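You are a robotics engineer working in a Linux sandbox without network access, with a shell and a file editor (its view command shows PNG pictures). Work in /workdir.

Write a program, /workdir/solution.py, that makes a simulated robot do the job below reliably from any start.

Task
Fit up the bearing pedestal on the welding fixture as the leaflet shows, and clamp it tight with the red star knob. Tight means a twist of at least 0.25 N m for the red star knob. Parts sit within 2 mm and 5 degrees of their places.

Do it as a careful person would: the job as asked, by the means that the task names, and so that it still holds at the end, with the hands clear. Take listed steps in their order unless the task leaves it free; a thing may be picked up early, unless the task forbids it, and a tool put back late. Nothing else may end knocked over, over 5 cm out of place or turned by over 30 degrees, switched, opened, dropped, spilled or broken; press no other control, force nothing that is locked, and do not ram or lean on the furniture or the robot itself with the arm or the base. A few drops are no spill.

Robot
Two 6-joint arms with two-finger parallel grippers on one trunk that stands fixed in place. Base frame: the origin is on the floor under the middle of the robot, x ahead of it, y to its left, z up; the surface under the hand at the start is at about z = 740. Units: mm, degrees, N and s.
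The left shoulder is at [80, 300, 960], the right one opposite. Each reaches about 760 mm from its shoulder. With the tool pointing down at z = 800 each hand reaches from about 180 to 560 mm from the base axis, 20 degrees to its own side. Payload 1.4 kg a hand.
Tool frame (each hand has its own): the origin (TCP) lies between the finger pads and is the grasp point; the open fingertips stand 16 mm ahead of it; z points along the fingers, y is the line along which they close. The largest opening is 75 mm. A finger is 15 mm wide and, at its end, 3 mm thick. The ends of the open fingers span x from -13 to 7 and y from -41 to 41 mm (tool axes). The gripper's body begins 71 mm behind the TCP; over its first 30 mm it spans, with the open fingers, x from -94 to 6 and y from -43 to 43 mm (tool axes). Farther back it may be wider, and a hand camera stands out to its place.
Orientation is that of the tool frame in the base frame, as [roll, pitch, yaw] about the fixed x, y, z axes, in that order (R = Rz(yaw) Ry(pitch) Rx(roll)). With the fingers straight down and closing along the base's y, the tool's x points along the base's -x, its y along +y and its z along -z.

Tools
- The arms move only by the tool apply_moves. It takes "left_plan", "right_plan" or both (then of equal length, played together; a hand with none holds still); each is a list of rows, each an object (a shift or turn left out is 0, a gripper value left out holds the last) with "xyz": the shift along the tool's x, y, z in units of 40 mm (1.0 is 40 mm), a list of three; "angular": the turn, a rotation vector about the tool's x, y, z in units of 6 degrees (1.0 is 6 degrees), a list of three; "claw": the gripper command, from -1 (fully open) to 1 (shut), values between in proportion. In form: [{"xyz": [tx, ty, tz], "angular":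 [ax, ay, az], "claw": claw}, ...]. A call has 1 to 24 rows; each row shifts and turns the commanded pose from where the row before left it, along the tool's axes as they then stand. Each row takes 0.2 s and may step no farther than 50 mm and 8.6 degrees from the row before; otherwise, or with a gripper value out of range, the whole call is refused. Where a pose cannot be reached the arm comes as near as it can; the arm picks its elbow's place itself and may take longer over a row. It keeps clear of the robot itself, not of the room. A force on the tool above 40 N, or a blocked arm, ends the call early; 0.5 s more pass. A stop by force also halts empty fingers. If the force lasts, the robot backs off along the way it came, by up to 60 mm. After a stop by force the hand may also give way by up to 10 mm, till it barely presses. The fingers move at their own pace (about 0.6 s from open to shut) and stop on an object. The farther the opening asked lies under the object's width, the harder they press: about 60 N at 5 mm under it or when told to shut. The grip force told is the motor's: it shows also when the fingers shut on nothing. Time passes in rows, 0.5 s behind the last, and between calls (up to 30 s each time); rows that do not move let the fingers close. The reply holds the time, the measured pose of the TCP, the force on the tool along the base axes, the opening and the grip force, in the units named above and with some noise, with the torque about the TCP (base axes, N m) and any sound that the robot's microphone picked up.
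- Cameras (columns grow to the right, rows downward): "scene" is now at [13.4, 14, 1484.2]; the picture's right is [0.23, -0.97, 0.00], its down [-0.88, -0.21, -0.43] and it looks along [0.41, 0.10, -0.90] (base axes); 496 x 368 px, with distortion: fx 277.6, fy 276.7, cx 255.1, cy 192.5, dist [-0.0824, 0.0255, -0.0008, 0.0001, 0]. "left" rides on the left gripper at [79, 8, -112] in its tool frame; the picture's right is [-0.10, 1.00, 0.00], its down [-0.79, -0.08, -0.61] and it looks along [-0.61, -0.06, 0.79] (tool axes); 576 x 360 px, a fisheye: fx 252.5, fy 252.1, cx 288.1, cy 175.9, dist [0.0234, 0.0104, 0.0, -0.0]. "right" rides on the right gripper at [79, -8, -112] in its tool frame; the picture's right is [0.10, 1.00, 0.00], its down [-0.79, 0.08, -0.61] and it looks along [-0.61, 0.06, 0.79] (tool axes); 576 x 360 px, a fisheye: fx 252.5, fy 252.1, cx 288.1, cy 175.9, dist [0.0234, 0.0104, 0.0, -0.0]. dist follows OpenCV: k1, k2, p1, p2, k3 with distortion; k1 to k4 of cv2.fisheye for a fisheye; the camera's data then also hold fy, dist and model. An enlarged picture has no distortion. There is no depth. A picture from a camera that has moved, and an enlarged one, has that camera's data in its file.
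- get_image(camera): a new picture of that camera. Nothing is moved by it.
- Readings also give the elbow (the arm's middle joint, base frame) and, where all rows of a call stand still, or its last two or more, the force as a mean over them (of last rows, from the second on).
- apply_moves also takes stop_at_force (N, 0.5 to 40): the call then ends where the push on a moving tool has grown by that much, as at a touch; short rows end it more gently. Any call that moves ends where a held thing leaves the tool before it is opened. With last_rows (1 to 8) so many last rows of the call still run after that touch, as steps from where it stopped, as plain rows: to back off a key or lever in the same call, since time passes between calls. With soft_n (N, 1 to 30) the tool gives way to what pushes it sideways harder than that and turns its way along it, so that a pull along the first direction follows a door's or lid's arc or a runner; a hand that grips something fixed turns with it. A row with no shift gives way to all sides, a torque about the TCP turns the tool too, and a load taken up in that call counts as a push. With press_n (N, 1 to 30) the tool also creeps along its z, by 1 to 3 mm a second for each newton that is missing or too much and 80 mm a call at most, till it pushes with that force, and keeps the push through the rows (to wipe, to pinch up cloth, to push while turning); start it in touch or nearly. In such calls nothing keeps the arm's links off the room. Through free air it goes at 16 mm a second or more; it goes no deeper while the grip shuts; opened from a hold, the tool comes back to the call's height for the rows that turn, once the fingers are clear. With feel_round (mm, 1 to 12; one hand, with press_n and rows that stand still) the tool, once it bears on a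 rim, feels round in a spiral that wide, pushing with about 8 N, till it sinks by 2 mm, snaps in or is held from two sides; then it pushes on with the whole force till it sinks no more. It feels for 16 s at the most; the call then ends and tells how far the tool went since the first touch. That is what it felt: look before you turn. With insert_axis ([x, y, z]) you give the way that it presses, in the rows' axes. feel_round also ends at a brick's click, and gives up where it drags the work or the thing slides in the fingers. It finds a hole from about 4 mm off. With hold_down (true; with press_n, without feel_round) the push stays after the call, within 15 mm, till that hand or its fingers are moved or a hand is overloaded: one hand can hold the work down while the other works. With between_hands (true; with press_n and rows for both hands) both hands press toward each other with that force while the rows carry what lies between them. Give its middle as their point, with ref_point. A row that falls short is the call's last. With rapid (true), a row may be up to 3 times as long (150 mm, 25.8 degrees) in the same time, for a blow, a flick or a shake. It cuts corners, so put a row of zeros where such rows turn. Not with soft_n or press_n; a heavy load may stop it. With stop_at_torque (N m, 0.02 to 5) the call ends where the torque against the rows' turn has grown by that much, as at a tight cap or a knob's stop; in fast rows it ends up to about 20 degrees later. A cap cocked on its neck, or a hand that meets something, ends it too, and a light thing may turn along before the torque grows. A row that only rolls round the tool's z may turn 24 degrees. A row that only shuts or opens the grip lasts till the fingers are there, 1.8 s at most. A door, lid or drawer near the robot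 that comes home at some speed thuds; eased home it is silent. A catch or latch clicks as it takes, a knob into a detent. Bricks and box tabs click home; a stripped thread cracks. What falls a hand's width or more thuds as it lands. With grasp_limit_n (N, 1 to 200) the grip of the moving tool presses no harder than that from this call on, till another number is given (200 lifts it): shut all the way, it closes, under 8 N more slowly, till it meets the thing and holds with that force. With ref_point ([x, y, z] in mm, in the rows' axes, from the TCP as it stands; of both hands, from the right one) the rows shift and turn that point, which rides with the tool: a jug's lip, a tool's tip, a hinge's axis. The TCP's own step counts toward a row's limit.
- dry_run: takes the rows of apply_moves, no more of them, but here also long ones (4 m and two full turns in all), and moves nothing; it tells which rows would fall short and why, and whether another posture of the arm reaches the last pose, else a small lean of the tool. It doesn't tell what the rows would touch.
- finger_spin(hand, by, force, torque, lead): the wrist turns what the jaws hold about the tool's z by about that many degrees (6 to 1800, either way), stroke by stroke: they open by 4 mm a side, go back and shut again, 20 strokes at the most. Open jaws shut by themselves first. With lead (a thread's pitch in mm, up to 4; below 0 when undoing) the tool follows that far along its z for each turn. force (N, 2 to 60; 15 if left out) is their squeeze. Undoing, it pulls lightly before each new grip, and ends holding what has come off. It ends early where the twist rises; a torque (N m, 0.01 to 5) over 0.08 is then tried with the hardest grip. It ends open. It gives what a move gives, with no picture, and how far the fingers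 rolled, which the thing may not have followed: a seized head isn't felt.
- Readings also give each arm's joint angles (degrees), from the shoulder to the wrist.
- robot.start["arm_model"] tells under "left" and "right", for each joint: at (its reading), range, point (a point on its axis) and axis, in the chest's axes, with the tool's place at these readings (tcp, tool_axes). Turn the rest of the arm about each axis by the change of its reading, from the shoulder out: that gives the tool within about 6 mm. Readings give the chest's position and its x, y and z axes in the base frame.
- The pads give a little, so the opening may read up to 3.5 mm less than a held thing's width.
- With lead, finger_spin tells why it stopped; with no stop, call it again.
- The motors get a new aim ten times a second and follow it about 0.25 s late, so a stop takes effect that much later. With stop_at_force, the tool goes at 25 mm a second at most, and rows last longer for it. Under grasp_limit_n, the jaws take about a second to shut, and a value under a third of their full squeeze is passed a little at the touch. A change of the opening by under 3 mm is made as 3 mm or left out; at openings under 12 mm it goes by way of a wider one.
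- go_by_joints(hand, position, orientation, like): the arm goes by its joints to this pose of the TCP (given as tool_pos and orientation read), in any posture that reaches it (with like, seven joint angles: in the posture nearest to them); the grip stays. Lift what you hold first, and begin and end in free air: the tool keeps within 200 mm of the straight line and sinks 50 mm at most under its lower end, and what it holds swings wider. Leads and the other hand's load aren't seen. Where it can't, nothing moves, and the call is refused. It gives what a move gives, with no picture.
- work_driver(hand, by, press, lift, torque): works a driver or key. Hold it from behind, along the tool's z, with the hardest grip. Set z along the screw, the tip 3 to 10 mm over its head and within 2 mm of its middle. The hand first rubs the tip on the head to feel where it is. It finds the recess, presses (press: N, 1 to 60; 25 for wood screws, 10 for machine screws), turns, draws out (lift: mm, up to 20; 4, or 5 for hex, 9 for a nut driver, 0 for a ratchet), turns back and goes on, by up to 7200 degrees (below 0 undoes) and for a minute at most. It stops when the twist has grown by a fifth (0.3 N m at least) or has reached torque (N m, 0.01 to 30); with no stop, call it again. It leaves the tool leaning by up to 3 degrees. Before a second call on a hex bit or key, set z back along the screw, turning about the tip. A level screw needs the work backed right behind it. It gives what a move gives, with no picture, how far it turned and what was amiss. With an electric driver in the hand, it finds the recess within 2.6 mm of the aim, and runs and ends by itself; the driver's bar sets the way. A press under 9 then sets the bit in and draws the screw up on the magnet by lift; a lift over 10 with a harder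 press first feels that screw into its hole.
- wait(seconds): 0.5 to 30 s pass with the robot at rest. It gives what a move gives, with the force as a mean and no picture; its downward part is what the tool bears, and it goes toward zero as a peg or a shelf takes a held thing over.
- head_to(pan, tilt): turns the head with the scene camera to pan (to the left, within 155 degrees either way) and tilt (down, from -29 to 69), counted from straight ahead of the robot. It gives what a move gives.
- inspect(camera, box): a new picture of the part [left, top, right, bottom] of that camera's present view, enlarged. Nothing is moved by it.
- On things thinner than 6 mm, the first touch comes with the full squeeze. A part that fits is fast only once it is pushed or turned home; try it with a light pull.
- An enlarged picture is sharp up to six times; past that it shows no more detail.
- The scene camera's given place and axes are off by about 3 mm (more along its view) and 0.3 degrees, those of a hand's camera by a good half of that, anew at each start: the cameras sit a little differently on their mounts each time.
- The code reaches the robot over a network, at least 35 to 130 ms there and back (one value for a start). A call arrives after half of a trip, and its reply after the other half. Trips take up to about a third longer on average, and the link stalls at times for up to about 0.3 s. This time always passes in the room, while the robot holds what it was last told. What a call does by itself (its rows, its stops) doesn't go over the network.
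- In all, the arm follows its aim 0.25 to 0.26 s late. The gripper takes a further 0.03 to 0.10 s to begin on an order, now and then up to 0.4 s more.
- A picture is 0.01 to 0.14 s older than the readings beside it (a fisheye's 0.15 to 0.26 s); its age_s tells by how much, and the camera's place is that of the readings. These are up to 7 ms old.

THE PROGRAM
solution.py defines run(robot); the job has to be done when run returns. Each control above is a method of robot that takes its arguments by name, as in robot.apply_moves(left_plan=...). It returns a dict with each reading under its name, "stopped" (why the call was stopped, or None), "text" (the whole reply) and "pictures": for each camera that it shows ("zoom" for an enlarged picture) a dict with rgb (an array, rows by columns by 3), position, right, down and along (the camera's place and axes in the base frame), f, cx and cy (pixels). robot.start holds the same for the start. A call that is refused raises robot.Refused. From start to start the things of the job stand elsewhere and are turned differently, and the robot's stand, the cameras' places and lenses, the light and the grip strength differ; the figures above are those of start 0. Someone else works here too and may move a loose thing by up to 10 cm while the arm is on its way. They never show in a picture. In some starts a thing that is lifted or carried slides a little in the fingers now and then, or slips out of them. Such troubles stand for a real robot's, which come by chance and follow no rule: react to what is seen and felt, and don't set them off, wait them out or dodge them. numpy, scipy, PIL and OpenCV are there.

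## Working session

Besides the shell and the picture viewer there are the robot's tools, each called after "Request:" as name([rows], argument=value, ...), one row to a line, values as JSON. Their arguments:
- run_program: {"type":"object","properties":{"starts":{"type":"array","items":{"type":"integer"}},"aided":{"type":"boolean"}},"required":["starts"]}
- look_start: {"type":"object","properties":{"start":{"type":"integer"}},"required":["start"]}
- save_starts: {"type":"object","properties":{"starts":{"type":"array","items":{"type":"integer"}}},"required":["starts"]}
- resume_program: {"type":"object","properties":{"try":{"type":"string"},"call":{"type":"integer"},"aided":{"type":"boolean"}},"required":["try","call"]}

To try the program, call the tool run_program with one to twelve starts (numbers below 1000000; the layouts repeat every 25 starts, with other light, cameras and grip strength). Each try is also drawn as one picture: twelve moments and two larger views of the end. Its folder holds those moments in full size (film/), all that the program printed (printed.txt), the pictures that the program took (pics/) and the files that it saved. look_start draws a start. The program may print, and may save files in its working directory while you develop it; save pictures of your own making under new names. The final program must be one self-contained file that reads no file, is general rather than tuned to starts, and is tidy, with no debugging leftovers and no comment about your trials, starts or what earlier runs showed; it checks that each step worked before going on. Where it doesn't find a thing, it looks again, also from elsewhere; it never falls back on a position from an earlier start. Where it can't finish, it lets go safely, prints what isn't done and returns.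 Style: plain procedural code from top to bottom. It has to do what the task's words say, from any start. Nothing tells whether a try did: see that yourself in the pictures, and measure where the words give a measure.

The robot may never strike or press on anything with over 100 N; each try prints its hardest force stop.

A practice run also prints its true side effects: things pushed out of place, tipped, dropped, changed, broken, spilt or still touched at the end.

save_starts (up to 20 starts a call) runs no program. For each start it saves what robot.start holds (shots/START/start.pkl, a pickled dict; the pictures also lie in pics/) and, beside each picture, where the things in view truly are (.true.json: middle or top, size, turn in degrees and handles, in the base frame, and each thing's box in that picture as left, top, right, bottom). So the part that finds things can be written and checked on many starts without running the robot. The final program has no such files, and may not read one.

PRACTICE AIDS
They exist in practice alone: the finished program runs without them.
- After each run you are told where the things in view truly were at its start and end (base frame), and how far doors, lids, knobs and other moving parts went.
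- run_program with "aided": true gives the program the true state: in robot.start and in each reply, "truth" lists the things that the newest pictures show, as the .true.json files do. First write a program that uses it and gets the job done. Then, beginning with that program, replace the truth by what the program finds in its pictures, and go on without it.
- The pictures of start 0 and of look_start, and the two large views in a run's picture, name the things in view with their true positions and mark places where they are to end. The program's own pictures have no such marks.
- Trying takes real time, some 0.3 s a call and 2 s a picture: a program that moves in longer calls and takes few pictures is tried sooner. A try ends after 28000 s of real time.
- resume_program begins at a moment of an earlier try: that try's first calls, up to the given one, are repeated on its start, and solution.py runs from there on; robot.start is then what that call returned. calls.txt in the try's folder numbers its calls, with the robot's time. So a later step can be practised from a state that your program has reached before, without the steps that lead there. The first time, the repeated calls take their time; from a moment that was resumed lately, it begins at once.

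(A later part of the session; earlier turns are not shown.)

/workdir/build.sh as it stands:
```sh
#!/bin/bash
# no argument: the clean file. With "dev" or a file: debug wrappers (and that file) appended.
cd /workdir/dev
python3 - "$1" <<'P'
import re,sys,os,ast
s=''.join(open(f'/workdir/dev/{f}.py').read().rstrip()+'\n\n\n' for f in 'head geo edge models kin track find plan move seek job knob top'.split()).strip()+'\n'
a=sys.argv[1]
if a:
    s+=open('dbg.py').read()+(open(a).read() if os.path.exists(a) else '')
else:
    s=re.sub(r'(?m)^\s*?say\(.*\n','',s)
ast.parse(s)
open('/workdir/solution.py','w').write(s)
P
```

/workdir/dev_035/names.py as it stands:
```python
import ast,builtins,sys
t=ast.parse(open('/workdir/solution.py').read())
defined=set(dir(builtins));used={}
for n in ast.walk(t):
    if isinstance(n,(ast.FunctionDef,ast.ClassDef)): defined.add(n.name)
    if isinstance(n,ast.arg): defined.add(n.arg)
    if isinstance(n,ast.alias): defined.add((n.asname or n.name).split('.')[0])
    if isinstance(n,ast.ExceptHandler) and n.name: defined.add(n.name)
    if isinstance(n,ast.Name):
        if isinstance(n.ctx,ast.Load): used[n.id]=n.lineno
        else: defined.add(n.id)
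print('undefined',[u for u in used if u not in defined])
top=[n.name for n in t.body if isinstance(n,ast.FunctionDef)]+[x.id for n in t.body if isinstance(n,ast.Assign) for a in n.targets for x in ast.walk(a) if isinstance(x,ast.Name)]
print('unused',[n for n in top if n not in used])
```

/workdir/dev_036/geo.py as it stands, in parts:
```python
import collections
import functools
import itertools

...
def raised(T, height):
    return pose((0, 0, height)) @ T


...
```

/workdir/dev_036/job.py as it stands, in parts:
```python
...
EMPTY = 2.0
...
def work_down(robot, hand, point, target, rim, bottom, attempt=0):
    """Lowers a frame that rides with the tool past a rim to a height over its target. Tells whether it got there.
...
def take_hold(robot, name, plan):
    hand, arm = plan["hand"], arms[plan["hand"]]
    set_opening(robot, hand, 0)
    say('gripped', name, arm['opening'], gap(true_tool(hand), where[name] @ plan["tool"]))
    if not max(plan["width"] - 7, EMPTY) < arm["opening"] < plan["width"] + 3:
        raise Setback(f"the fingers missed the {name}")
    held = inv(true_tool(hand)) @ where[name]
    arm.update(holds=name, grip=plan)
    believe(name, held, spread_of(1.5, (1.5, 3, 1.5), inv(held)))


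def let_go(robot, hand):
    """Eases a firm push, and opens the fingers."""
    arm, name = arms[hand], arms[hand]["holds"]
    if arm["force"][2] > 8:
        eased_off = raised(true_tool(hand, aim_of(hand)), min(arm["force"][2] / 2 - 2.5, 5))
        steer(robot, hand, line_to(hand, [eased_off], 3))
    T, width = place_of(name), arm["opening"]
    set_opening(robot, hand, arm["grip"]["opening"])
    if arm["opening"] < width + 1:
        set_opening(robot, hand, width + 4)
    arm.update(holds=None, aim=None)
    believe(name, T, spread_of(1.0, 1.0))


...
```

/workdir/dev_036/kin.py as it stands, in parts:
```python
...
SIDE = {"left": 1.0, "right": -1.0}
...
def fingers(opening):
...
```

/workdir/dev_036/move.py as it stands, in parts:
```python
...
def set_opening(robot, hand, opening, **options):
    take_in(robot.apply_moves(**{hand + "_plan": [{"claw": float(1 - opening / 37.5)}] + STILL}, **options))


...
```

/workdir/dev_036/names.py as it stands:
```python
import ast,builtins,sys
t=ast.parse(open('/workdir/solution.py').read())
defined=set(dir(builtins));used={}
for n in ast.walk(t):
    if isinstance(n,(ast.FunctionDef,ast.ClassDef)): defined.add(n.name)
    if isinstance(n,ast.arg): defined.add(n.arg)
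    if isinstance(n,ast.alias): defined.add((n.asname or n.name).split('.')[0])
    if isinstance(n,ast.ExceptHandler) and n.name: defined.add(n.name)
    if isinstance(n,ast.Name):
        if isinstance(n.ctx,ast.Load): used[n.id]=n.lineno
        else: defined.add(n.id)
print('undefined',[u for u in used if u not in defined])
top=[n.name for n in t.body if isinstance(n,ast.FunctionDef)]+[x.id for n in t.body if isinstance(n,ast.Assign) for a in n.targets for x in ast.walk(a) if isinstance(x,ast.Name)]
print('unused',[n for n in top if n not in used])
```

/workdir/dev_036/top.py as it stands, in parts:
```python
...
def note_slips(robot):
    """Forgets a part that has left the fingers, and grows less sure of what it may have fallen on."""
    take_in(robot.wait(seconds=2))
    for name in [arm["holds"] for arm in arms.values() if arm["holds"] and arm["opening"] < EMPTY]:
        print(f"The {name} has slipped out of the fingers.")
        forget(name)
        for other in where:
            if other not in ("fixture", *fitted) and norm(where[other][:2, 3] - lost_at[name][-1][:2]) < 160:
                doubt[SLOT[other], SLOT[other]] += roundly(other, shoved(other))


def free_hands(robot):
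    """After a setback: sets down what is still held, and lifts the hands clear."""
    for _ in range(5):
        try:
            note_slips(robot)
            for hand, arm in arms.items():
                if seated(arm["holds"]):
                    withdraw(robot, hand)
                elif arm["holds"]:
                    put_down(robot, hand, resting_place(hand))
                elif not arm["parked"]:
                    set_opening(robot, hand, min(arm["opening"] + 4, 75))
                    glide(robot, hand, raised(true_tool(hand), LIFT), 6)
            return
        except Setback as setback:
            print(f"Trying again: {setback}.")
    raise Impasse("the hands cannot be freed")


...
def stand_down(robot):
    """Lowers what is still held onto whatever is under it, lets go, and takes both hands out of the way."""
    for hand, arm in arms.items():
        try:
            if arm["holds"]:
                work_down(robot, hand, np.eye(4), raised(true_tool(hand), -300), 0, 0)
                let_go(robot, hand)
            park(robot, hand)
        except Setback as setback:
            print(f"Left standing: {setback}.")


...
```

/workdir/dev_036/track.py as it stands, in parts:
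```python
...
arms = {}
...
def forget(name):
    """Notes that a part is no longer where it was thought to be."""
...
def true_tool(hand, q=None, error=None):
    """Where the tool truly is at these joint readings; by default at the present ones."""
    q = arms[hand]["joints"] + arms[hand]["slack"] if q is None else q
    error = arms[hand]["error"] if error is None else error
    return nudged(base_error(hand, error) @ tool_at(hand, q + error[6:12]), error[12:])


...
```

```bash
cd /workdir; python3 - <<'E'
import sys; sys.path.insert(0,'dev')
import cv2,numpy as np
d='runs/036_start107/pics/'
ims=[cv2.imread(d+f+'.png') for f in ['274_right','275_zoom','288_right','289_zoom','293_right','294_zoom']]
ims=[cv2.resize(i,(int(i.shape[1]*400/i.shape[0]),400)) for i in ims]
rows=[np.hstack(ims[k:k+2]) for k in (0,2,4)];w=max(r.shape[1] for r in rows)
im=np.vstack([np.pad(r,((0,0),(0,w-r.shape[1]),(0,0))) for r in rows])
cv2.imwrite('/tmp/a.png',(255*(im/255.)**.7).astype(np.uint8))
E
cat dev/dbg.py; cat runs/036_start107/pics/294_zoom.json | head -c 600
```

```text
# ================= development only
import pickle, time
np.set_printoptions(precision=2, suppress=True, linewidth=200)
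D = dict(n=0, log=[], t=0, calls=0, verbose=1, shots=[])
def describe(T):
    z=T[:3,2];y=T[:3,1];h=np.degrees(np.arctan2(-y[0],y[1]));t=np.degrees(np.arctan2(z[0]*np.cos(np.radians(h))+z[1]*np.sin(np.radians(h)),-z[2]));return round(h),round(t)
def say(*a, hush=False):
    if not hush: print(f"[{D['calls']}]", *a)
class Spy:
    def __init__(s, robot): s.r = robot; s.start = robot.start; s.Refused = robot.Refused
    def __getattr__(s, k):
        def call(**kw):
            r = getattr(s.r, k)(**kw); D['calls'] += k != 'dry_run'; D['last'] = r
            if k not in ('get_image', 'inspect'): D.setdefault('trace', []).append((D['calls'], k, kw, {a: b for a, b in r.items() if a not in ('pictures', 'truth')}))
            if r.get('stopped'): say('STOP', r['stopped'])
            if k not in ('get_image', 'inspect', 'dry_run'):
                D['moved'] = r
                for w in ('thud', 'click', 'crack', 'sound', 'heard'):
                    if w in r['text']: say('SOUND', [l for l in r['text'].split('\n') if w in l]); break
            return r
        return call
_observe = observe
def observe(hand, name, pics, upset=None, least=0.5):
    if len(pics) > 1:
        D['log'].append(dict(call=D['calls'], hand=hand, name=name, upset=upset, where=dict(where), doubt=doubt.astype(np.float32),
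            arms={h: {k: (v.copy() if hasattr(v, 'copy') else v) for k, v in a.items() if k != 'lens'} for h, a in arms.items()},
            pic=(pics[0]['position'], pics[0]['f'], pics[0]['cx'])))
    found = _observe(hand, name, pics, upset, least)
    if found is None: say('  hidden', name, hush=len(pics) < 2)
    if len(pics) > 1:
        pic, eye = pics[0], true_camera(hand); S = inv(eye) @ place_of(name)
        if 'dbg' not in pic: pic['dbg'] = (255 * (pic['rgb'] / 255.) ** .7).astype(np.uint8); pic['no'] = D['calls']
        for u in project(pic, carry(S, visible_edges(pic, MODEL[name], S, screens_for(name, eye), 4.0)[0])):
            pic['dbg'][int(round(u[1])), int(round(u[0]))] = (0, 255, 0) if found else (255, 0, 0)
        cv2.imwrite(f"v{pic['no']:04d}.jpg", pic['dbg'][::-1, ::-1, ::-1], [1, 92])
    return found
def checkpoint(tag, extra=None):
    pickle.dump((arms, where, doubt, D['calls'], list(fitted), list(leaflets)), open(f'cp_{D["calls"]}.pkl', 'wb')); say('CHECKPOINT', tag, 't', round(D['moved']['t']), 'real', round(time.time() - D['t0']))
def restore(path):
    a, w, d, D['calls'], f, leaflets[:] = pickle.load(open(path, 'rb')); arms.update(a); where.update(w); doubt[:] = d; fitted[:] = f
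D['t0'] = time.time()
_fit = fit
def fit(robot, name):
    if 'moved' in D: checkpoint(name)
    D['fails'] = D.get('fails', 0) + 1
    if D['fails'] > len(fitted) + 7 + D.get('spare', 0): raise SystemError('too many')
    return _fit(robot, name)
_survey = survey
def survey(robot, pan=0):
    pic, eye = _survey(robot, pan); pickle.dump((pic, eye, dict(where)), open(f'survey_{D["calls"]}.pkl', 'wb')); return pic, eye
_run = run
def run(robot):
    robot = Spy(robot)
    try:
        if RESUME:
            restore(RESUME); assemble(robot)
            stand_down(robot)
        else: _run(robot)
    except SystemError as e: print('ABORT', e)
    finally: pickle.dump(D['log'], open('looks.pkl', 'wb')); pickle.dump(D.get('trace'), open('trace.pkl', 'wb'))
    print('.' * 3000, 'END', D['calls'], 'real', round(time.time() - D['t0']), 'fitted', len(fitted))
RESUME = None
{"position": [411.4, -18.8, 930.0], "right": [-0.1239, 0.9903, -0.0619], "down": [0.3632, 0.1033, 0.9259], "along": [0.9235, 0.0922, -0.3726], "f": 760.0, "cx": 301.1, "cy": 484.8, "age_s": 0.163}
```

View /tmp/a.png

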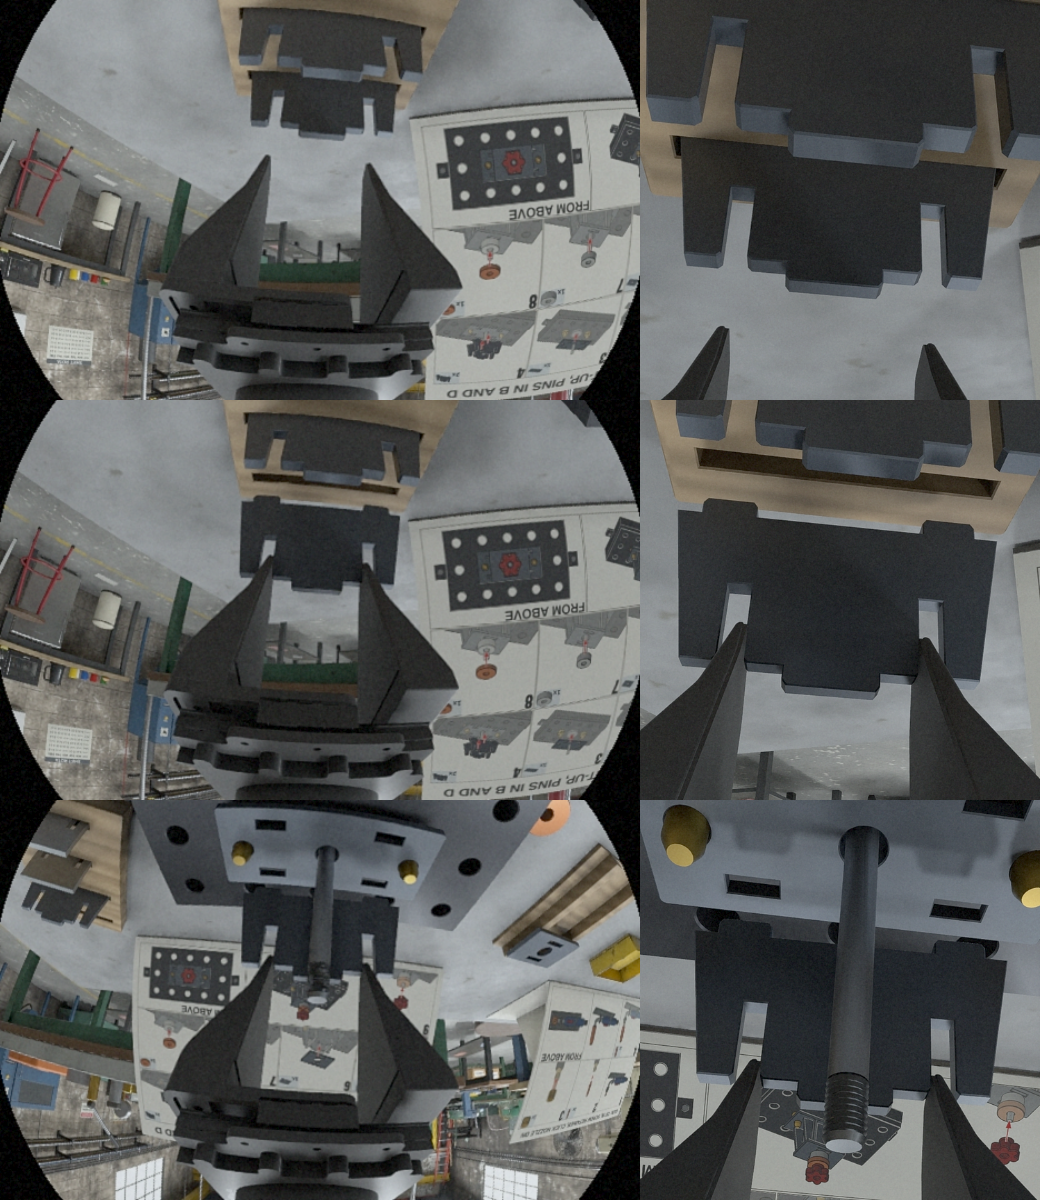

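```bash
cd /workdir; cat > /tmp/probe.py <<'E'
import cv2
def run(robot):
    print(robot.start['text'][:1800])
    r=robot.wait(seconds=1); print(r['text'][:1500])
    for cam in ('right','scene'):
        robot.get_image(camera=cam)
    robot.inspect(camera='right',box=[180,20,420,220])
    robot.inspect(camera='scene',box=[210,110,330,220])
E
cp /tmp/probe.py solution.py
```

```text
(no output)
```

Request:
resume_program(try="036_start107", call=258, aided=false)

```text
start 107: the program ran to its end; ended at 431 s after 5 calls; force stops 0; side effects: none; picture: runs/037_start107/film.png
truly, at the start (base frame, mm): locating pin middle [341.0, -107.0, 762.0], turned -98.0 degrees; locating pin middle [292.0, -309.0, 762.0], turned -36.0 degrees; foot plate middle [511.0, 263.0, 763.0], turned -94.0 degrees; top plate middle [607.0, 256.0, 763.0], turned -94.0 degrees; side plate middle [579.0, -267.0, 774.0], turned -119.0 degrees; cross web middle [499.0, -223.0, 769.0], turned -119.0 degrees; side plate middle [620.0, -290.0, 774.0], turned -119.0 degrees; cross web middle [539.0, -245.0, 769.0], turned -119.0 degrees; turned boss middle [400.0, -60.0, 751.0], turned 37.0 degrees; copper clamp pad middle [470.0, 141.0, 745.0], turned -105.0 degrees; red star knob middle [358.0, 140.0, 753.0], turned -111.0 degrees; pin holder middle [365.0, -255.0, 751.0], turned -90.0 degrees; new tip middle [430.0, 440.0, 767.0], turned -90.0 degrees; tip holder middle [430.0, 440.0, 747.0], turned -90.0 degrees; plate holder middle [559.0, -256.0, 749.0], turned -119.0 degrees; plate rest middle [559.0, 260.0, 750.0], turned -94.0 degrees
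truly, at the end (base frame, mm): locating pin middle [520.0, 40.0, 781.0], turned -129.0 degrees; locating pin middle [520.0, -60.0, 781.0], turned 123.0 degrees; foot plate middle [520.0, -10.0, 789.0], turned -90.0 degrees; top plate middle [607.0, 256.0, 763.0], turned -94.0 degrees; side plate middle [579.0, -267.0, 774.0], turned -119.0 degrees; cross web middle [499.0, -223.0, 769.0], turned -119.0 degrees; side plate middle [562.0, -25.0, 790.0], turned -92.0 degrees; cross web middle [539.0, -245.0, 769.0], turned -119.0 degrees; turned boss middle [400.0, -60.0, 751.0], turned 37.0 degrees; copper clamp pad middle [470.0, 141.0, 745.0], turned -105.0 degrees; red star knob middle [358.0, 140.0, 753.0], turned -111.0 degrees; pedestal leaflet middle [802.0, -41.0, 873.0], turned -92.0 degrees; plate holder middle [559.0, -256.0, 749.0], turned -119.0 degrees; plate rest middle [559.0, 260.0, 750.0], turned -94.0 degrees; pin holder middle [365.0, -255.0, 751.0], turned -90.0 degrees; gas nozzle middle [430.0, 590.0, 856.0], turned -90.0 degrees
t: 428.8
left_tool_pos: [100.4, 627.1, 1000.5]
left_orientation: [-179.6, 7.7, -92.5]
left_ft_force: [0.3, 0.3, 1.1]
left_mean force: [-0.26, 0.98, -0.03]
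left_torque: [0.0, 0.0, 0.01]
left_opening: 71.8
left_gripper_force: 0.0
left_joint angles: [-83.4, 15.4, 0.0, 81.5, 75.4, 90.2, 4.1]
left_elbow: [70.1, 390.0, 1214.1]
right_tool_pos: [534.4, -5.4, 871.6]
right_orientation: [-179.5, 30.7, -178.0]
right_ft_force: [1.9, 0.5, -1.7]
right_mean force: [8.33, 6.27, -0.32]
right_torque: [0.12, 0.0, 0.14]
right_opening: 7.0
right_gripper_force: 57.3
right_joint angles: [34.6, 54.2, 0.0, 52.1, 47.4, 106.4, 28.9]
right_elbow: [253.0, -167.0, 1114.9]
right joints allow a turn about the tool's z of: [90.0, -150.0]
chest position: [0.3, -0.2, 960.1]
chest axes: [[1.0, 0.0, 0.0], [0.0, 1.0, 0.0], [0.0, 0.0, 1.0]]
head pan, tilt: [0.1, 58.0]
stopped in row 4 (right hand): the held thing left the tool; the commanded pose is now the measured one
t: 430.4
left_tool_pos: [100.4, 627.1, 1000.5]
left_orientation: [-179.6, 7.7, -92.5]
left_ft_force: [0.3, 0.8, 0.0]
left_mean force: [0.06, 0.58, 0.24]
left_torque: [-0.01, -0.04, -0.01]
left_opening: 71.8
left_gripper_force: 0.0
left_joint angles: [-83.4, 15.4, 0.0, 81.5, 75.4, 90.2, 4.1]
left_elbow: [70.1, 390.0, 1214.1]
right_tool_pos: [534.4, -5.4, 871.5]
right_orientation: [-179.4, 30.7, -178.0]
right_ft_force: [2.6, 0.8, -0.6]
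right_mean force: [1.64, 0.47, -0.73]
right_torque: [-0.01, 0.03, 0.06]
right_opening: 7.0
right_gripper_force: 56.9
right_joint angles: [34.6, 54.2, 0.0, 52.1, 47.4, 106.4, 28.8]
right_elbow: [253.1, -167.1, 1113.9]
chest position: [0.3, -0.2, 960.1]
chest axes: [[1.0, 0.0, 0.0], [0.0, 1.0, 0.0], [0.0, 0.0, 1.0]]
head pan, tilt: [0.1, 58.0]
```

```bash
cd /workdir; cp clean_036.py solution.py; ls runs/037_start107/pics; python3 - <<'E'
import cv2,numpy as np,glob
ims=[cv2.imread(f) for f in sorted(glob.glob('runs/037_start107/pics/*zoom.png'))[-2:]]
ims=[cv2.resize(i,(int(i.shape[1]*500/i.shape[0]),500)) for i in ims]
cv2.imwrite('/tmp/a.png',(255*(np.hstack(ims)/255.)**.7).astype(np.uint8))
E
```

```text
299_right.json
299_right.png
300_scene.json
300_scene.png
301_zoom.json
301_zoom.png
302_zoom.json
302_zoom.png
```

View /tmp/a.png

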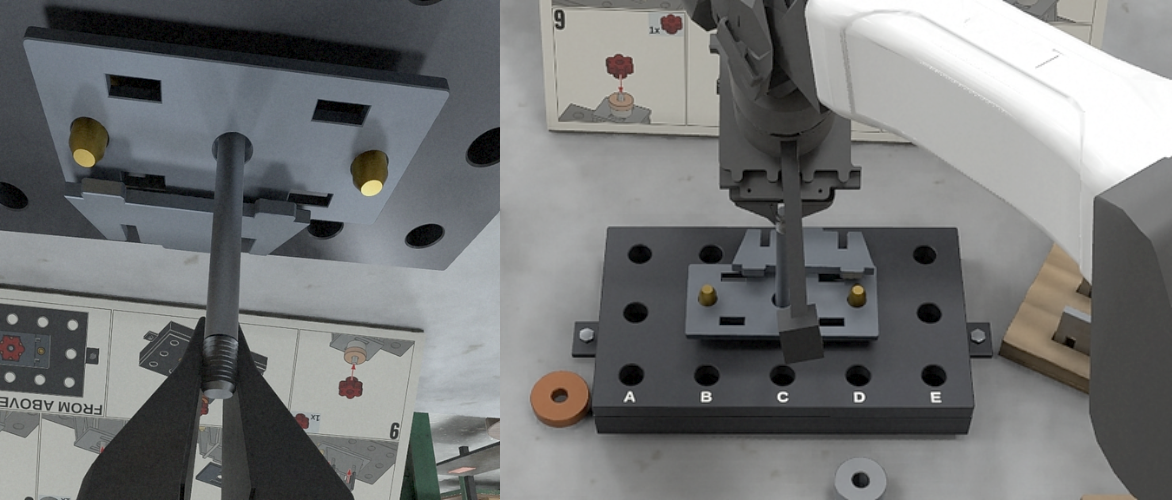

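```bash
cd /workdir; cat /tmp/inject.py; cat dev/ev2.sh; cat dev/kin.py | sed -n 55,102p; grep -h "left the tool" runs/03[0-3]_*/printed.txt | head -30
```

```text
# development only: lets chosen parts go in mid-move, to exercise the recovery
D['spare'] = 22
_steer = steer
def steer(robot, hand, way, touching=False, **options):
    if 'drops' not in D:
        D['rng'] = rng = np.random.default_rng(int(abs(sum(robot.start['left_joint angles']) * 1e3 + robot.start['pictures']['scene']['f'] * 1e4)) + SALT)
        D['drops'] = {str(rng.choice(group)): int(rng.choice([1, 2, 3, 4], p=[.45, .2, .3, .05])) for group in GROUPS}
        say('DROPS', D['drops'])
    name = arms[hand]['holds']
    if name in D['drops'] and len(way) > 3 and not touching:
        D['drops'][name] -= 1
        if D['drops'][name] <= 0:
            del D['drops'][name]
            k = int(D['rng'].integers(len(way) // 3, len(way)))
            _steer(robot, hand, way[:k])
            say('DROP', name, place_of(name)[:3, 3], 'fixture', where['fixture'][:2, 3])
            set_opening(robot, hand, min(arms[hand]['opening'] + (3 if arms[hand]['grip']['width'] == 47 else 8), 75)); set_opening(robot, hand, 0)
            return 'left'
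    return _steer(robot, hand, way, touching, **options)
GROUPS = [('first side plate', 'second side plate'), ('first web', 'second web'), ('boss', 'boss', 'pad'), ('knob',)]
SALT = 0
#!/bin/bash
# story of a start: ev2.sh RUN_START [width]
grep -E 'Trying|Giving|STOP|ABORT|slipped|Traceback|Error|Not done|DROP |EXAMINE|PLAN|SEATED' /workdir/runs/$1/printed.txt | sed -n '/DROP /,$p' | grep -v 'torque grew' | sed 's/np.float64//g; s/\.0\([],]\)/\1/g; s/  */ /g; s/; the commanded.*//' | cut -c1-${2:-130} | uniq
             ((0, 0, UPPER_ARM), (0, 1, 0), q[2] - ELBOW_BEND), ((0, 0, FOREARM), (0, 1, 0), q[3] + ELBOW_BEND),
             ((0, 0, WRIST_LINK), (-side, 0, 0), q[4] - 90), ((0, 0, 0), (0, 0, -side), q[5])]
    T = np.eye(4)
    for shift, axis, angle in links:
        T = T @ pose(shift, turn(np.multiply(axis, angle)))
    return T @ pose(WRIST_TO_TCP)


# ---------------------------------------------------------------- the gripper, in the tool's frame

# Sections of a finger from its tip back: z, the span in x, and the span in y outside the opening.
FINGER = np.array([[16, -4.2, 6.1, 0.0, 2.7], [12, -7.7, 6.4, 0.0, 3.3], [2, -16.5, 6.6, 0.0, 5.0],
                   [-10, -27.8, 6.4, 0.8, 7.2], [-25, -40.9, 6.8, 1.6, 12.9], [-42, -56.1, 6.9, 2.6, 20.0],
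                   [-56, -92.0, 8.0, 3.0, 25.0]])
# Boxes round the carriage, the body, the camera's stalk, the camera and the wrist: x, y and z spans.
HAND_BOXES = [((-96, 11), (-63, 63), (-87, -56)), ((-75, -13), (-31, 31), (-150, -87)),
              ((-13, 70), (-14, 14), (-126, -110)), ((69, 97), (-22, 22), (-131, -102)),
              ((-135, 0), (-50, 50), (-240, -150))]
CARRIAGE = [prism(oblong(103, 124, -42.5), -85, -58)]


def fingers(opening):
    solids = []
    for side in (1, -1):
        cuts = [np.column_stack([[x0, x1, x1, x0], side * (opening / 2 + np.array([y0, y0, y1, y1]))])[::side]
                for _, x0, x1, y0, y1 in FINGER]
        solids += [prism(cuts[k + 1], FINGER[k + 1, 0], FINGER[k, 0], tapered=cuts[k], rims=(0, k == 0))
                   for k in range(len(cuts) - 1)]
    return solids


def finger_section(z):
    return [np.interp(-z, -FINGER[:, 0], column) for column in FINGER.T[1:]]


@functools.cache
def hand_points(opening):
    """Points all over the gripper, for testing what it would touch."""
    points = []
    for z in np.arange(16, -57, -4):
        x0, x1, y0, y1 = finger_section(z)
        points += [(x, side * (opening / 2 + y), z)
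                   for x in np.linspace(x0, x1, int((x1 - x0) / 8) + 3) for y in (y0, y1) for side in (1, -1)]
    for box, spacing in zip(HAND_BOXES, (7.5, 12, 10, 10, 25)):
        axes = [np.linspace(a, b, int((b - a) / spacing) + 2) for a, b in box]
        block = np.stack(np.meshgrid(*axes), -1).reshape(-1, 3)
        points += list(block[((block == block.min(0)) | (block == block.max(0)))[:, [0, 2]].any(1)])
    return np.array(points, np.float32)
[55] STOP stopped in row 7 (right hand): the held thing left the tool; the commanded pose is now the measured one
[156] STOP stopped in row 12 (left hand): the held thing left the tool; the commanded pose is now the measured one
[56] STOP stopped in row 5 (right hand): the held thing left the tool; the commanded pose is now the measured one
[469] STOP stopped in row 6 (left hand): the held thing left the tool; the commanded pose is now the measured one
[565] STOP stopped in row 9 (right hand): the held thing left the tool; the commanded pose is now the measured one
[476] STOP stopped in row 12 (right hand): the held thing left the tool; the commanded pose is now the measured one
[484] STOP stopped in row 8 (left hand): the held thing left the tool; the commanded pose is now the measured one
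[628] STOP stopped in row 4 (left hand): the held thing left the tool; the commanded pose is now the measured one
```

```bash
cd /workdir; python3 - <<'E'
def sub(f,a,b):
    p=f'/workdir/dev/{f}.py'; s=open(p).read(); assert s.count(a)==1,(f,a); open(p,'w').write(s.replace(a,b))
sub('job','''    arm.update(holds=name, grip=plan)
''','''    arm.update(holds=name, grip=plan, closed_to=arm["opening"])
''')
sub('job','''def let_go(robot, hand):''','''def slipped(arm):
    """Whether the fingers have lost their part, and have shut on nothing or on something thinner, such as the stud."""
    return arm["holds"] and arm["opening"] < max(arm["closed_to"] - 8, EMPTY)


def let_go(robot, hand):''')
sub('top','''    for name in [arm["holds"] for arm in arms.values() if arm["holds"] and arm["opening"] < EMPTY]:
        print(f"The {name} has slipped out of the fingers.")
        forget(name)
''','''    for hand in [hand for hand in SIDE if slipped(arms[hand])]:
        name = arms[hand]["holds"]
        print(f"The {name} has slipped out of the fingers.")
        forget(name)
        set_opening(robot, hand, arms[hand]["opening"] + 4)
''')
sub('top','''def free_hands(robot):
    """After a setback: sets down what is still held, and lifts the hands clear."""
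    for _ in range(5):
        try:
            note_slips(robot)
            for hand, arm in arms.items():
''','''def abandon(robot, hand):
    """Lowers what a hand holds onto whatever is under it, and lets go."""
    name = arms[hand]["holds"]
    with contextlib.suppress(Setback):
        work_down(robot, hand, np.eye(4), raised(true_tool(hand), -300), 0, 0)
    let_go(robot, hand)
    forget(name)


def free_hands(robot):
    """After a setback: sets down what is still held, and lifts the hands clear."""
    for attempt in range(5):
        try:
            note_slips(robot)
            for hand, arm in arms.items():
                if arm["holds"] and attempt > 1:
                    abandon(robot, hand)
''')
sub('top','''    """Lowers what is still held onto whatever is under it, lets go, and takes both hands out of the way."""''','''    """Lets go of what is still held, and takes both hands out of the way."""''')
sub('top','''                work_down(robot, hand, np.eye(4), raised(true_tool(hand), -300), 0, 0)
                let_go(robot, hand)
            park''','''                abandon(robot, hand)
            park''')
sub('geo','import collections\n','import collections\nimport contextlib\n')
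E
python3 dev/names.py; sed -i 's/^    for attempt in range(5):$/    for attempt in range(5):/' dev/top.py; sed -n 42,90p dev/top.py; ./build.sh dev
```

```text
undefined []
unused ['run']

def note_slips(robot):
    """Forgets a part that has left the fingers, and grows less sure of what it may have fallen on."""
    take_in(robot.wait(seconds=2))
    for hand in [hand for hand in SIDE if slipped(arms[hand])]:
        name = arms[hand]["holds"]
        print(f"The {name} has slipped out of the fingers.")
        forget(name)
        set_opening(robot, hand, arms[hand]["opening"] + 4)
        for other in where:
            if other not in ("fixture", *fitted) and norm(where[other][:2, 3] - lost_at[name][-1][:2]) < 160:
                doubt[SLOT[other], SLOT[other]] += roundly(other, shoved(other))


def abandon(robot, hand):
    """Lowers what a hand holds onto whatever is under it, and lets go."""
    name = arms[hand]["holds"]
    with contextlib.suppress(Setback):
        work_down(robot, hand, np.eye(4), raised(true_tool(hand), -300), 0, 0)
    let_go(robot, hand)
    forget(name)


def free_hands(robot):
    """After a setback: sets down what is still held, and lifts the hands clear."""
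    for attempt in range(5):
        try:
            note_slips(robot)
            for hand, arm in arms.items():
                if arm["holds"] and attempt > 1:
                    abandon(robot, hand)
                if seated(arm["holds"]):
                    withdraw(robot, hand)
                elif arm["holds"]:
                    put_down(robot, hand, resting_place(hand))
                elif not arm["parked"]:
                    set_opening(robot, hand, min(arm["opening"] + 4, 75))
                    glide(robot, hand, raised(true_tool(hand), LIFT), 6)
            return
        except Setback as setback:
            print(f"Trying again: {setback}.")
    raise Impasse("the hands cannot be freed")


def assemble(robot):
    rounds = dict.fromkeys(STEPS, 0)
    while True:
        unsteady = ["knob"] if "first web" in fitted else SIDE_PLATES
        fitted[:] = [name for name in fitted if name not in unsteady or seated(name)]
```

Request:
run_program(starts=[107,132], aided=false)

```text
start 107: the program ran to its end; ended at 1515 s after 859 calls; force stops 0; side effects: none; picture: runs/038_start107/film.png
truly, at the start (base frame, mm): locating pin middle [341.0, -107.0, 762.0], turned -98.0 degrees; locating pin middle [292.0, -309.0, 762.0], turned -36.0 degrees; foot plate middle [511.0, 263.0, 763.0], turned -94.0 degrees; top plate middle [607.0, 256.0, 763.0], turned -94.0 degrees; side plate middle [579.0, -267.0, 774.0], turned -119.0 degrees; cross web middle [499.0, -223.0, 769.0], turned -119.0 degrees; side plate middle [620.0, -290.0, 774.0], turned -119.0 degrees; cross web middle [539.0, -245.0, 769.0], turned -119.0 degrees; turned boss middle [400.0, -60.0, 751.0], turned 37.0 degrees; copper clamp pad middle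 [470.0, 141.0, 745.0], turned -105.0 degrees; red star knob middle [358.0, 140.0, 753.0], turned -111.0 degrees; pin holder middle [365.0, -255.0, 751.0], turned -90.0 degrees; new tip middle [430.0, 440.0, 767.0], turned -90.0 degrees; tip holder middle [430.0, 440.0, 747.0], turned -90.0 degrees; plate holder middle [559.0, -256.0, 749.0], turned -119.0 degrees; plate rest middle [559.0, 260.0, 750.0], turned -94.0 degrees
truly, at the end (base frame, mm): locating pin middle [520.0, 40.0, 781.0], turned -128.0 degrees; foot plate middle [520.0, -9.0, 789.0], turned -90.0 degrees; top plate middle [521.0, -10.0, 843.0], turned -90.0 degrees; side plate middle [502.0, -9.0, 816.0], turned -90.0 degrees; cross web middle [521.0, -37.0, 816.0], turned 0.0 degrees; side plate middle [538.0, -9.0, 816.0], turned -90.0 degrees; cross web middle [521.0, 18.0, 816.0], turned 0.0 degrees; turned boss middle [521.0, -10.0, 851.0], turned 76.0 degrees; copper clamp pad middle [520.0, -11.0, 867.0], turned -67.0 degrees; red star knob middle [520.0, -10.0, 885.0], turned -163.0 degrees; rusty flat bar middle [115.0, -742.0, 826.0], turned -88.0 degrees; rusty flat bar middle [43.0, -741.0, 826.0], turned -86.0 degrees; rusty flat bar middle [187.0, -739.0, 826.0], turned -88.0 degrees; rusty flat bar middle [257.0, -741.0, 826.0], turned -93.0 degrees; gas nozzle middle [430.0, 590.0, 856.0], turned -90.0 degrees; dull steel handle middle [177.0, -1002.0, 870.0], turned -73.0 degrees
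................................................................................................................................................................................................................................................................................................................................................................................................................................................................................................................................................................................................................................................................................................................................................................................................................................................................................................................................................................................................................................................................................................................................................................................................................................................................................................................................................................................................................................................................................................................................................................................................................................................................................................................................................................................................................................................................................................................................................................................................................................................................................................................................................................................................................................................................................................................................................................................................................................................................................................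....................................................................... END 859 real 1740 fitted 12

start 132: the program ran to its end; ended at 1646 s after 933 calls; force stops 0; side effects: wg scrap was pushed out of place; picture: runs/038_start132/film.png
truly, at the start (base frame, mm): locating pin middle [341.0, -107.0, 762.0], turned -98.0 degrees; locating pin middle [292.0, -309.0, 762.0], turned -36.0 degrees; foot plate middle [511.0, 263.0, 763.0], turned -94.0 degrees; top plate middle [607.0, 256.0, 763.0], turned -94.0 degrees; side plate middle [579.0, -267.0, 774.0], turned -119.0 degrees; cross web middle [499.0, -223.0, 769.0], turned -119.0 degrees; side plate middle [620.0, -290.0, 774.0], turned -119.0 degrees; cross web middle [539.0, -245.0, 769.0], turned -119.0 degrees; turned boss middle [400.0, -60.0, 751.0], turned 37.0 degrees; copper clamp pad middle [470.0, 141.0, 745.0], turned -105.0 degrees; red star knob middle [358.0, 140.0, 753.0], turned -111.0 degrees; pin holder middle [365.0, -255.0, 751.0], turned -90.0 degrees; new tip middle [430.0, 440.0, 767.0], turned -90.0 degrees; tip holder middle [430.0, 440.0, 747.0], turned -90.0 degrees; plate holder middle [559.0, -256.0, 749.0], turned -119.0 degrees; plate rest middle [559.0, 260.0, 750.0], turned -94.0 degrees
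truly, at the end (base frame, mm): locating pin middle [520.0, 40.0, 781.0], turned -116.0 degrees; foot plate middle [520.0, -10.0, 789.0], turned 90.0 degrees; top plate middle [520.0, -10.0, 843.0], turned -90.0 degrees; side plate middle [502.0, -10.0, 816.0], turned -91.0 degrees; cross web middle [520.0, -37.0, 816.0], turned -1.0 degrees; side plate middle [538.0, -10.0, 816.0], turned -91.0 degrees; cross web middle [520.0, 17.0, 816.0], turned -1.0 degrees; turned boss middle [520.0, -10.0, 851.0], turned 76.0 degrees; copper clamp pad middle [521.0, -10.0, 867.0], turned -65.0 degrees; red star knob middle [520.0, -10.0, 885.0], turned 171.0 degrees; rusty flat bar middle [115.0, -742.0, 826.0], turned -88.0 degrees; rusty flat bar middle [43.0, -741.0, 826.0], turned -86.0 degrees; rusty flat bar middle [187.0, -739.0, 826.0], turned -88.0 degrees; rusty flat bar middle [257.0, -741.0, 826.0], turned -93.0 degrees; gas nozzle middle [430.0, 590.0, 856.0], turned -90.0 degrees; dull steel handle middle [177.0, -1002.0, 870.0], turned -73.0 degrees
.............................................................................................................................................................................................................................................................................................................................................................................................................................................................................................................................................................................................................................................................................................................................................................................................................................................................................................................................................................................................................................................................................................................................................................................................................................................................................................................................................................................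.......................................................................................................................................................................................................................................................................................................................................................................................................................................................................................................................................................................................................................................................................................................................................................................................................................................................................................................................................................................................................................................................................................................................................................................................... END 933 real 1931 fitted 12
```

```bash
cd /workdir; for s in 107 132; do echo == $s; grep -E 'Trying|Giving|STOP|ABORT|slipped|Traceback|Error|Not done|EXAMINE|CONFIRM|PLAN|spot tray|SOUND' runs/038_start$s/printed.txt | grep -v 'torque grew' | sed 's/np.float64//g; s/\.0\([],]\)/\1/g; s/  */ /g; s/; the commanded.*//' | cut -c1-150; done
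```

```text
== 107
[10] spot tray [0.91, 0.82, 0.69] [592.15 453.08 739.5 89.94]
[33] PLAN first pin left (-50, 30) (-80, 30) 1.3 24 40 True [ 341.71 -105.84 740. ] 0 0
[79] PLAN second pin right (-80, 30) (80, 30) 1.4 24 40 True [ 292.46 -308.51 740. ] 0 0
[136] PLAN foot plate left (-94, 35) (-90, 35) 7.4 58 72 True [513.06 265.44 760. ] 0 0
[195] PLAN first side plate right (-29, 30) (0, 30) 1.7 47 49.4 True [ 620.91 -289.37 745. ] 0 0
[246] PLAN second side plate right (-29, 25) (0, 25) 1.2 47 49.4 True [ 580.6 -267.21 745. ] 0 0
[263] STOP stopped in row 11 (right hand): the held thing left the tool
Trying again: the right hand met something.
The second side plate has slipped out of the fingers.
[273] EXAMINE second side plate [ 583.32 -266.27 816.22] [((1.63), (0.83), 1, [580, -267, 775]), ((0.06), (0.42), 94, [574, -272, 805]), ((-0.17), (0.
[278] CONFIRM second side plate right 1.63 0.82 0.71 0 [ 579. -267. 774.] [-0. -1. -2. -1. -0. -0.]
[280] PLAN second side plate right (-29, 25) (0, 25) 1.1 47 49.4 True [ 580.13 -266.07 743.14] 1 0
[312] PLAN first web right (-29, 50) (90, 50) 3.2 58 70 True [ 540.28 -245.06 745. ] 0 0
[369] PLAN second web right (-29, 35) (90, 35) 1.8 58 70 True [ 499.97 -222.91 745. ] 0 0
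[426] PLAN top plate left (-4, 30) (-10, 30) 5.7 32 38 False [608.79 258.15 760. ] 0 0
[462] PLAN top plate right (80, 35) (90, 35) 11.6 58 70 True [370.22 30.29 739.28] 0 0
[512] PLAN boss right (-10, 30) (30, 30) 1.3 34 50 True [400.91 -58.63 740. ] 0 0
[561] PLAN pad left (-70, 40) (-30, 40) 1.9 40 56 True [471.36 143.11 740. ] 0 0
[604] PLAN knob right (69, 30) (60, 30) 1.6 42 66 True [359.33 142.6 740. ] 0 0
== 132
[10] spot tray [1.08, 0.8, 0.74] [599.03 462.91 739.62 89.87]
[33] PLAN first pin left (-50, 30) (-80, 30) 1.3 24 40 True [ 343.97 -102.08 740. ] 0 0
[52] STOP stopped in row 12 (left hand): the held thing left the tool
Trying again: the left hand met something.
The first pin has slipped out of the fingers.
[63] EXAMINE first pin [ 345.76 -103.16 803.27] [((1.96), (0.82), 1, [340, -97, 762]), ((0.19), (0.46), 159, [339, -100, 762]), ((0.16), (0.45), 159, 
[69] CONFIRM first pin left 1.96 2.22 0.87 0 [340. -97. 764.] [-0. 0. 1. 0. -1. 1.]
[71] PLAN first pin left (-59, 30) (-80, 30) 1.3 24 40 True [340.02 -97.52 741.59] 0 0
[117] PLAN second pin right (-80, 30) (80, 30) 1.4 24 40 True [ 293.8 -305.71 740. ] 0 0
[171] PLAN foot plate left (85, 35) (-90, 35) 7.3 58 72 True [518.62 272.84 760. ] 0 0
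[227] PLAN first side plate right (-29, 30) (0, 30) 1.7 47 49.4 True [ 623.65 -286.25 745. ] 0 0
[277] PLAN second side plate right (-29, 25) (0, 25) 1.2 47 49.4 True [ 583.34 -264.07 745. ] 0 0
[329] PLAN first web right (-29, 50) (90, 50) 3.2 58 70 True [ 543.04 -241.9 745. ] 0 0
[384] PLAN second web right (-29, 35) (90, 35) 1.8 58 70 True [ 502.74 -219.73 745. ] 0 0
[442] PLAN top plate left (-5, 30) (-10, 30) 5.7 32 38 False [614.32 265.26 760. ] 0 0
[468] STOP stopped in row 6 (left hand): the held thing left the tool
Trying again: the left hand met something.
The top plate has slipped out of the fingers.
[480] EXAMINE top plate [620.27 262.86 864.13] [((0.38), (0.59), 56, [502, 140, 767]), ((0.36), (0.58), 56, [500, 137, 763]), ((0.27), (0.54), 54, [65
[487] CONFIRM top plate left 0.38 -0.77 0.24 60 [500. 139. 767.] [-2. -1. -1. 4. -4. 1.]
[488] CONFIRM top plate left 0.36 -0.95 0.17 58 [500. 137. 762.] [-1. -1. -0. 2. -0. 1.]
[497] EXAMINE top plate [620.27 262.86 864.13] [((0.79), (0.59), 3, [630, 378, 752]), ((0.74), (0.58), 1, [630, 378, 752]), ((0.26), (0.54), 65, [554,
[504] CONFIRM top plate left 0.79 2.88 0.81 2 [633. 382. 747.] [ 3. 5. -6. 0. -1. 0.]
[505] CONFIRM top plate left 0.74 2.99 0.82 1 [633. 382. 747.] [ 3. 5. -5. 1. 1. 1.]
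[507] PLAN top plate left (5, 30) (-10, 31) 5.8 32 38 False [633.31 382.43 743.09] 1 0
[540] PLAN top plate right (80, 40) (90, 40) 4.4 58 72 True [375.5 34.04 739.99] 0 0
[585] PLAN boss right (-10, 30) (30, 30) 1.3 34 50 True [403.53 -54.52 740. ] 0 0
[630] PLAN pad left (-70, 35) (-30, 35) 1.6 40 56 True [475.37 149.39 740. ] 0 0
[670] PLAN knob right (67, 30) (60, 30) 1.6 42 66 True [362.28 148.68 740. ] 0 0
```

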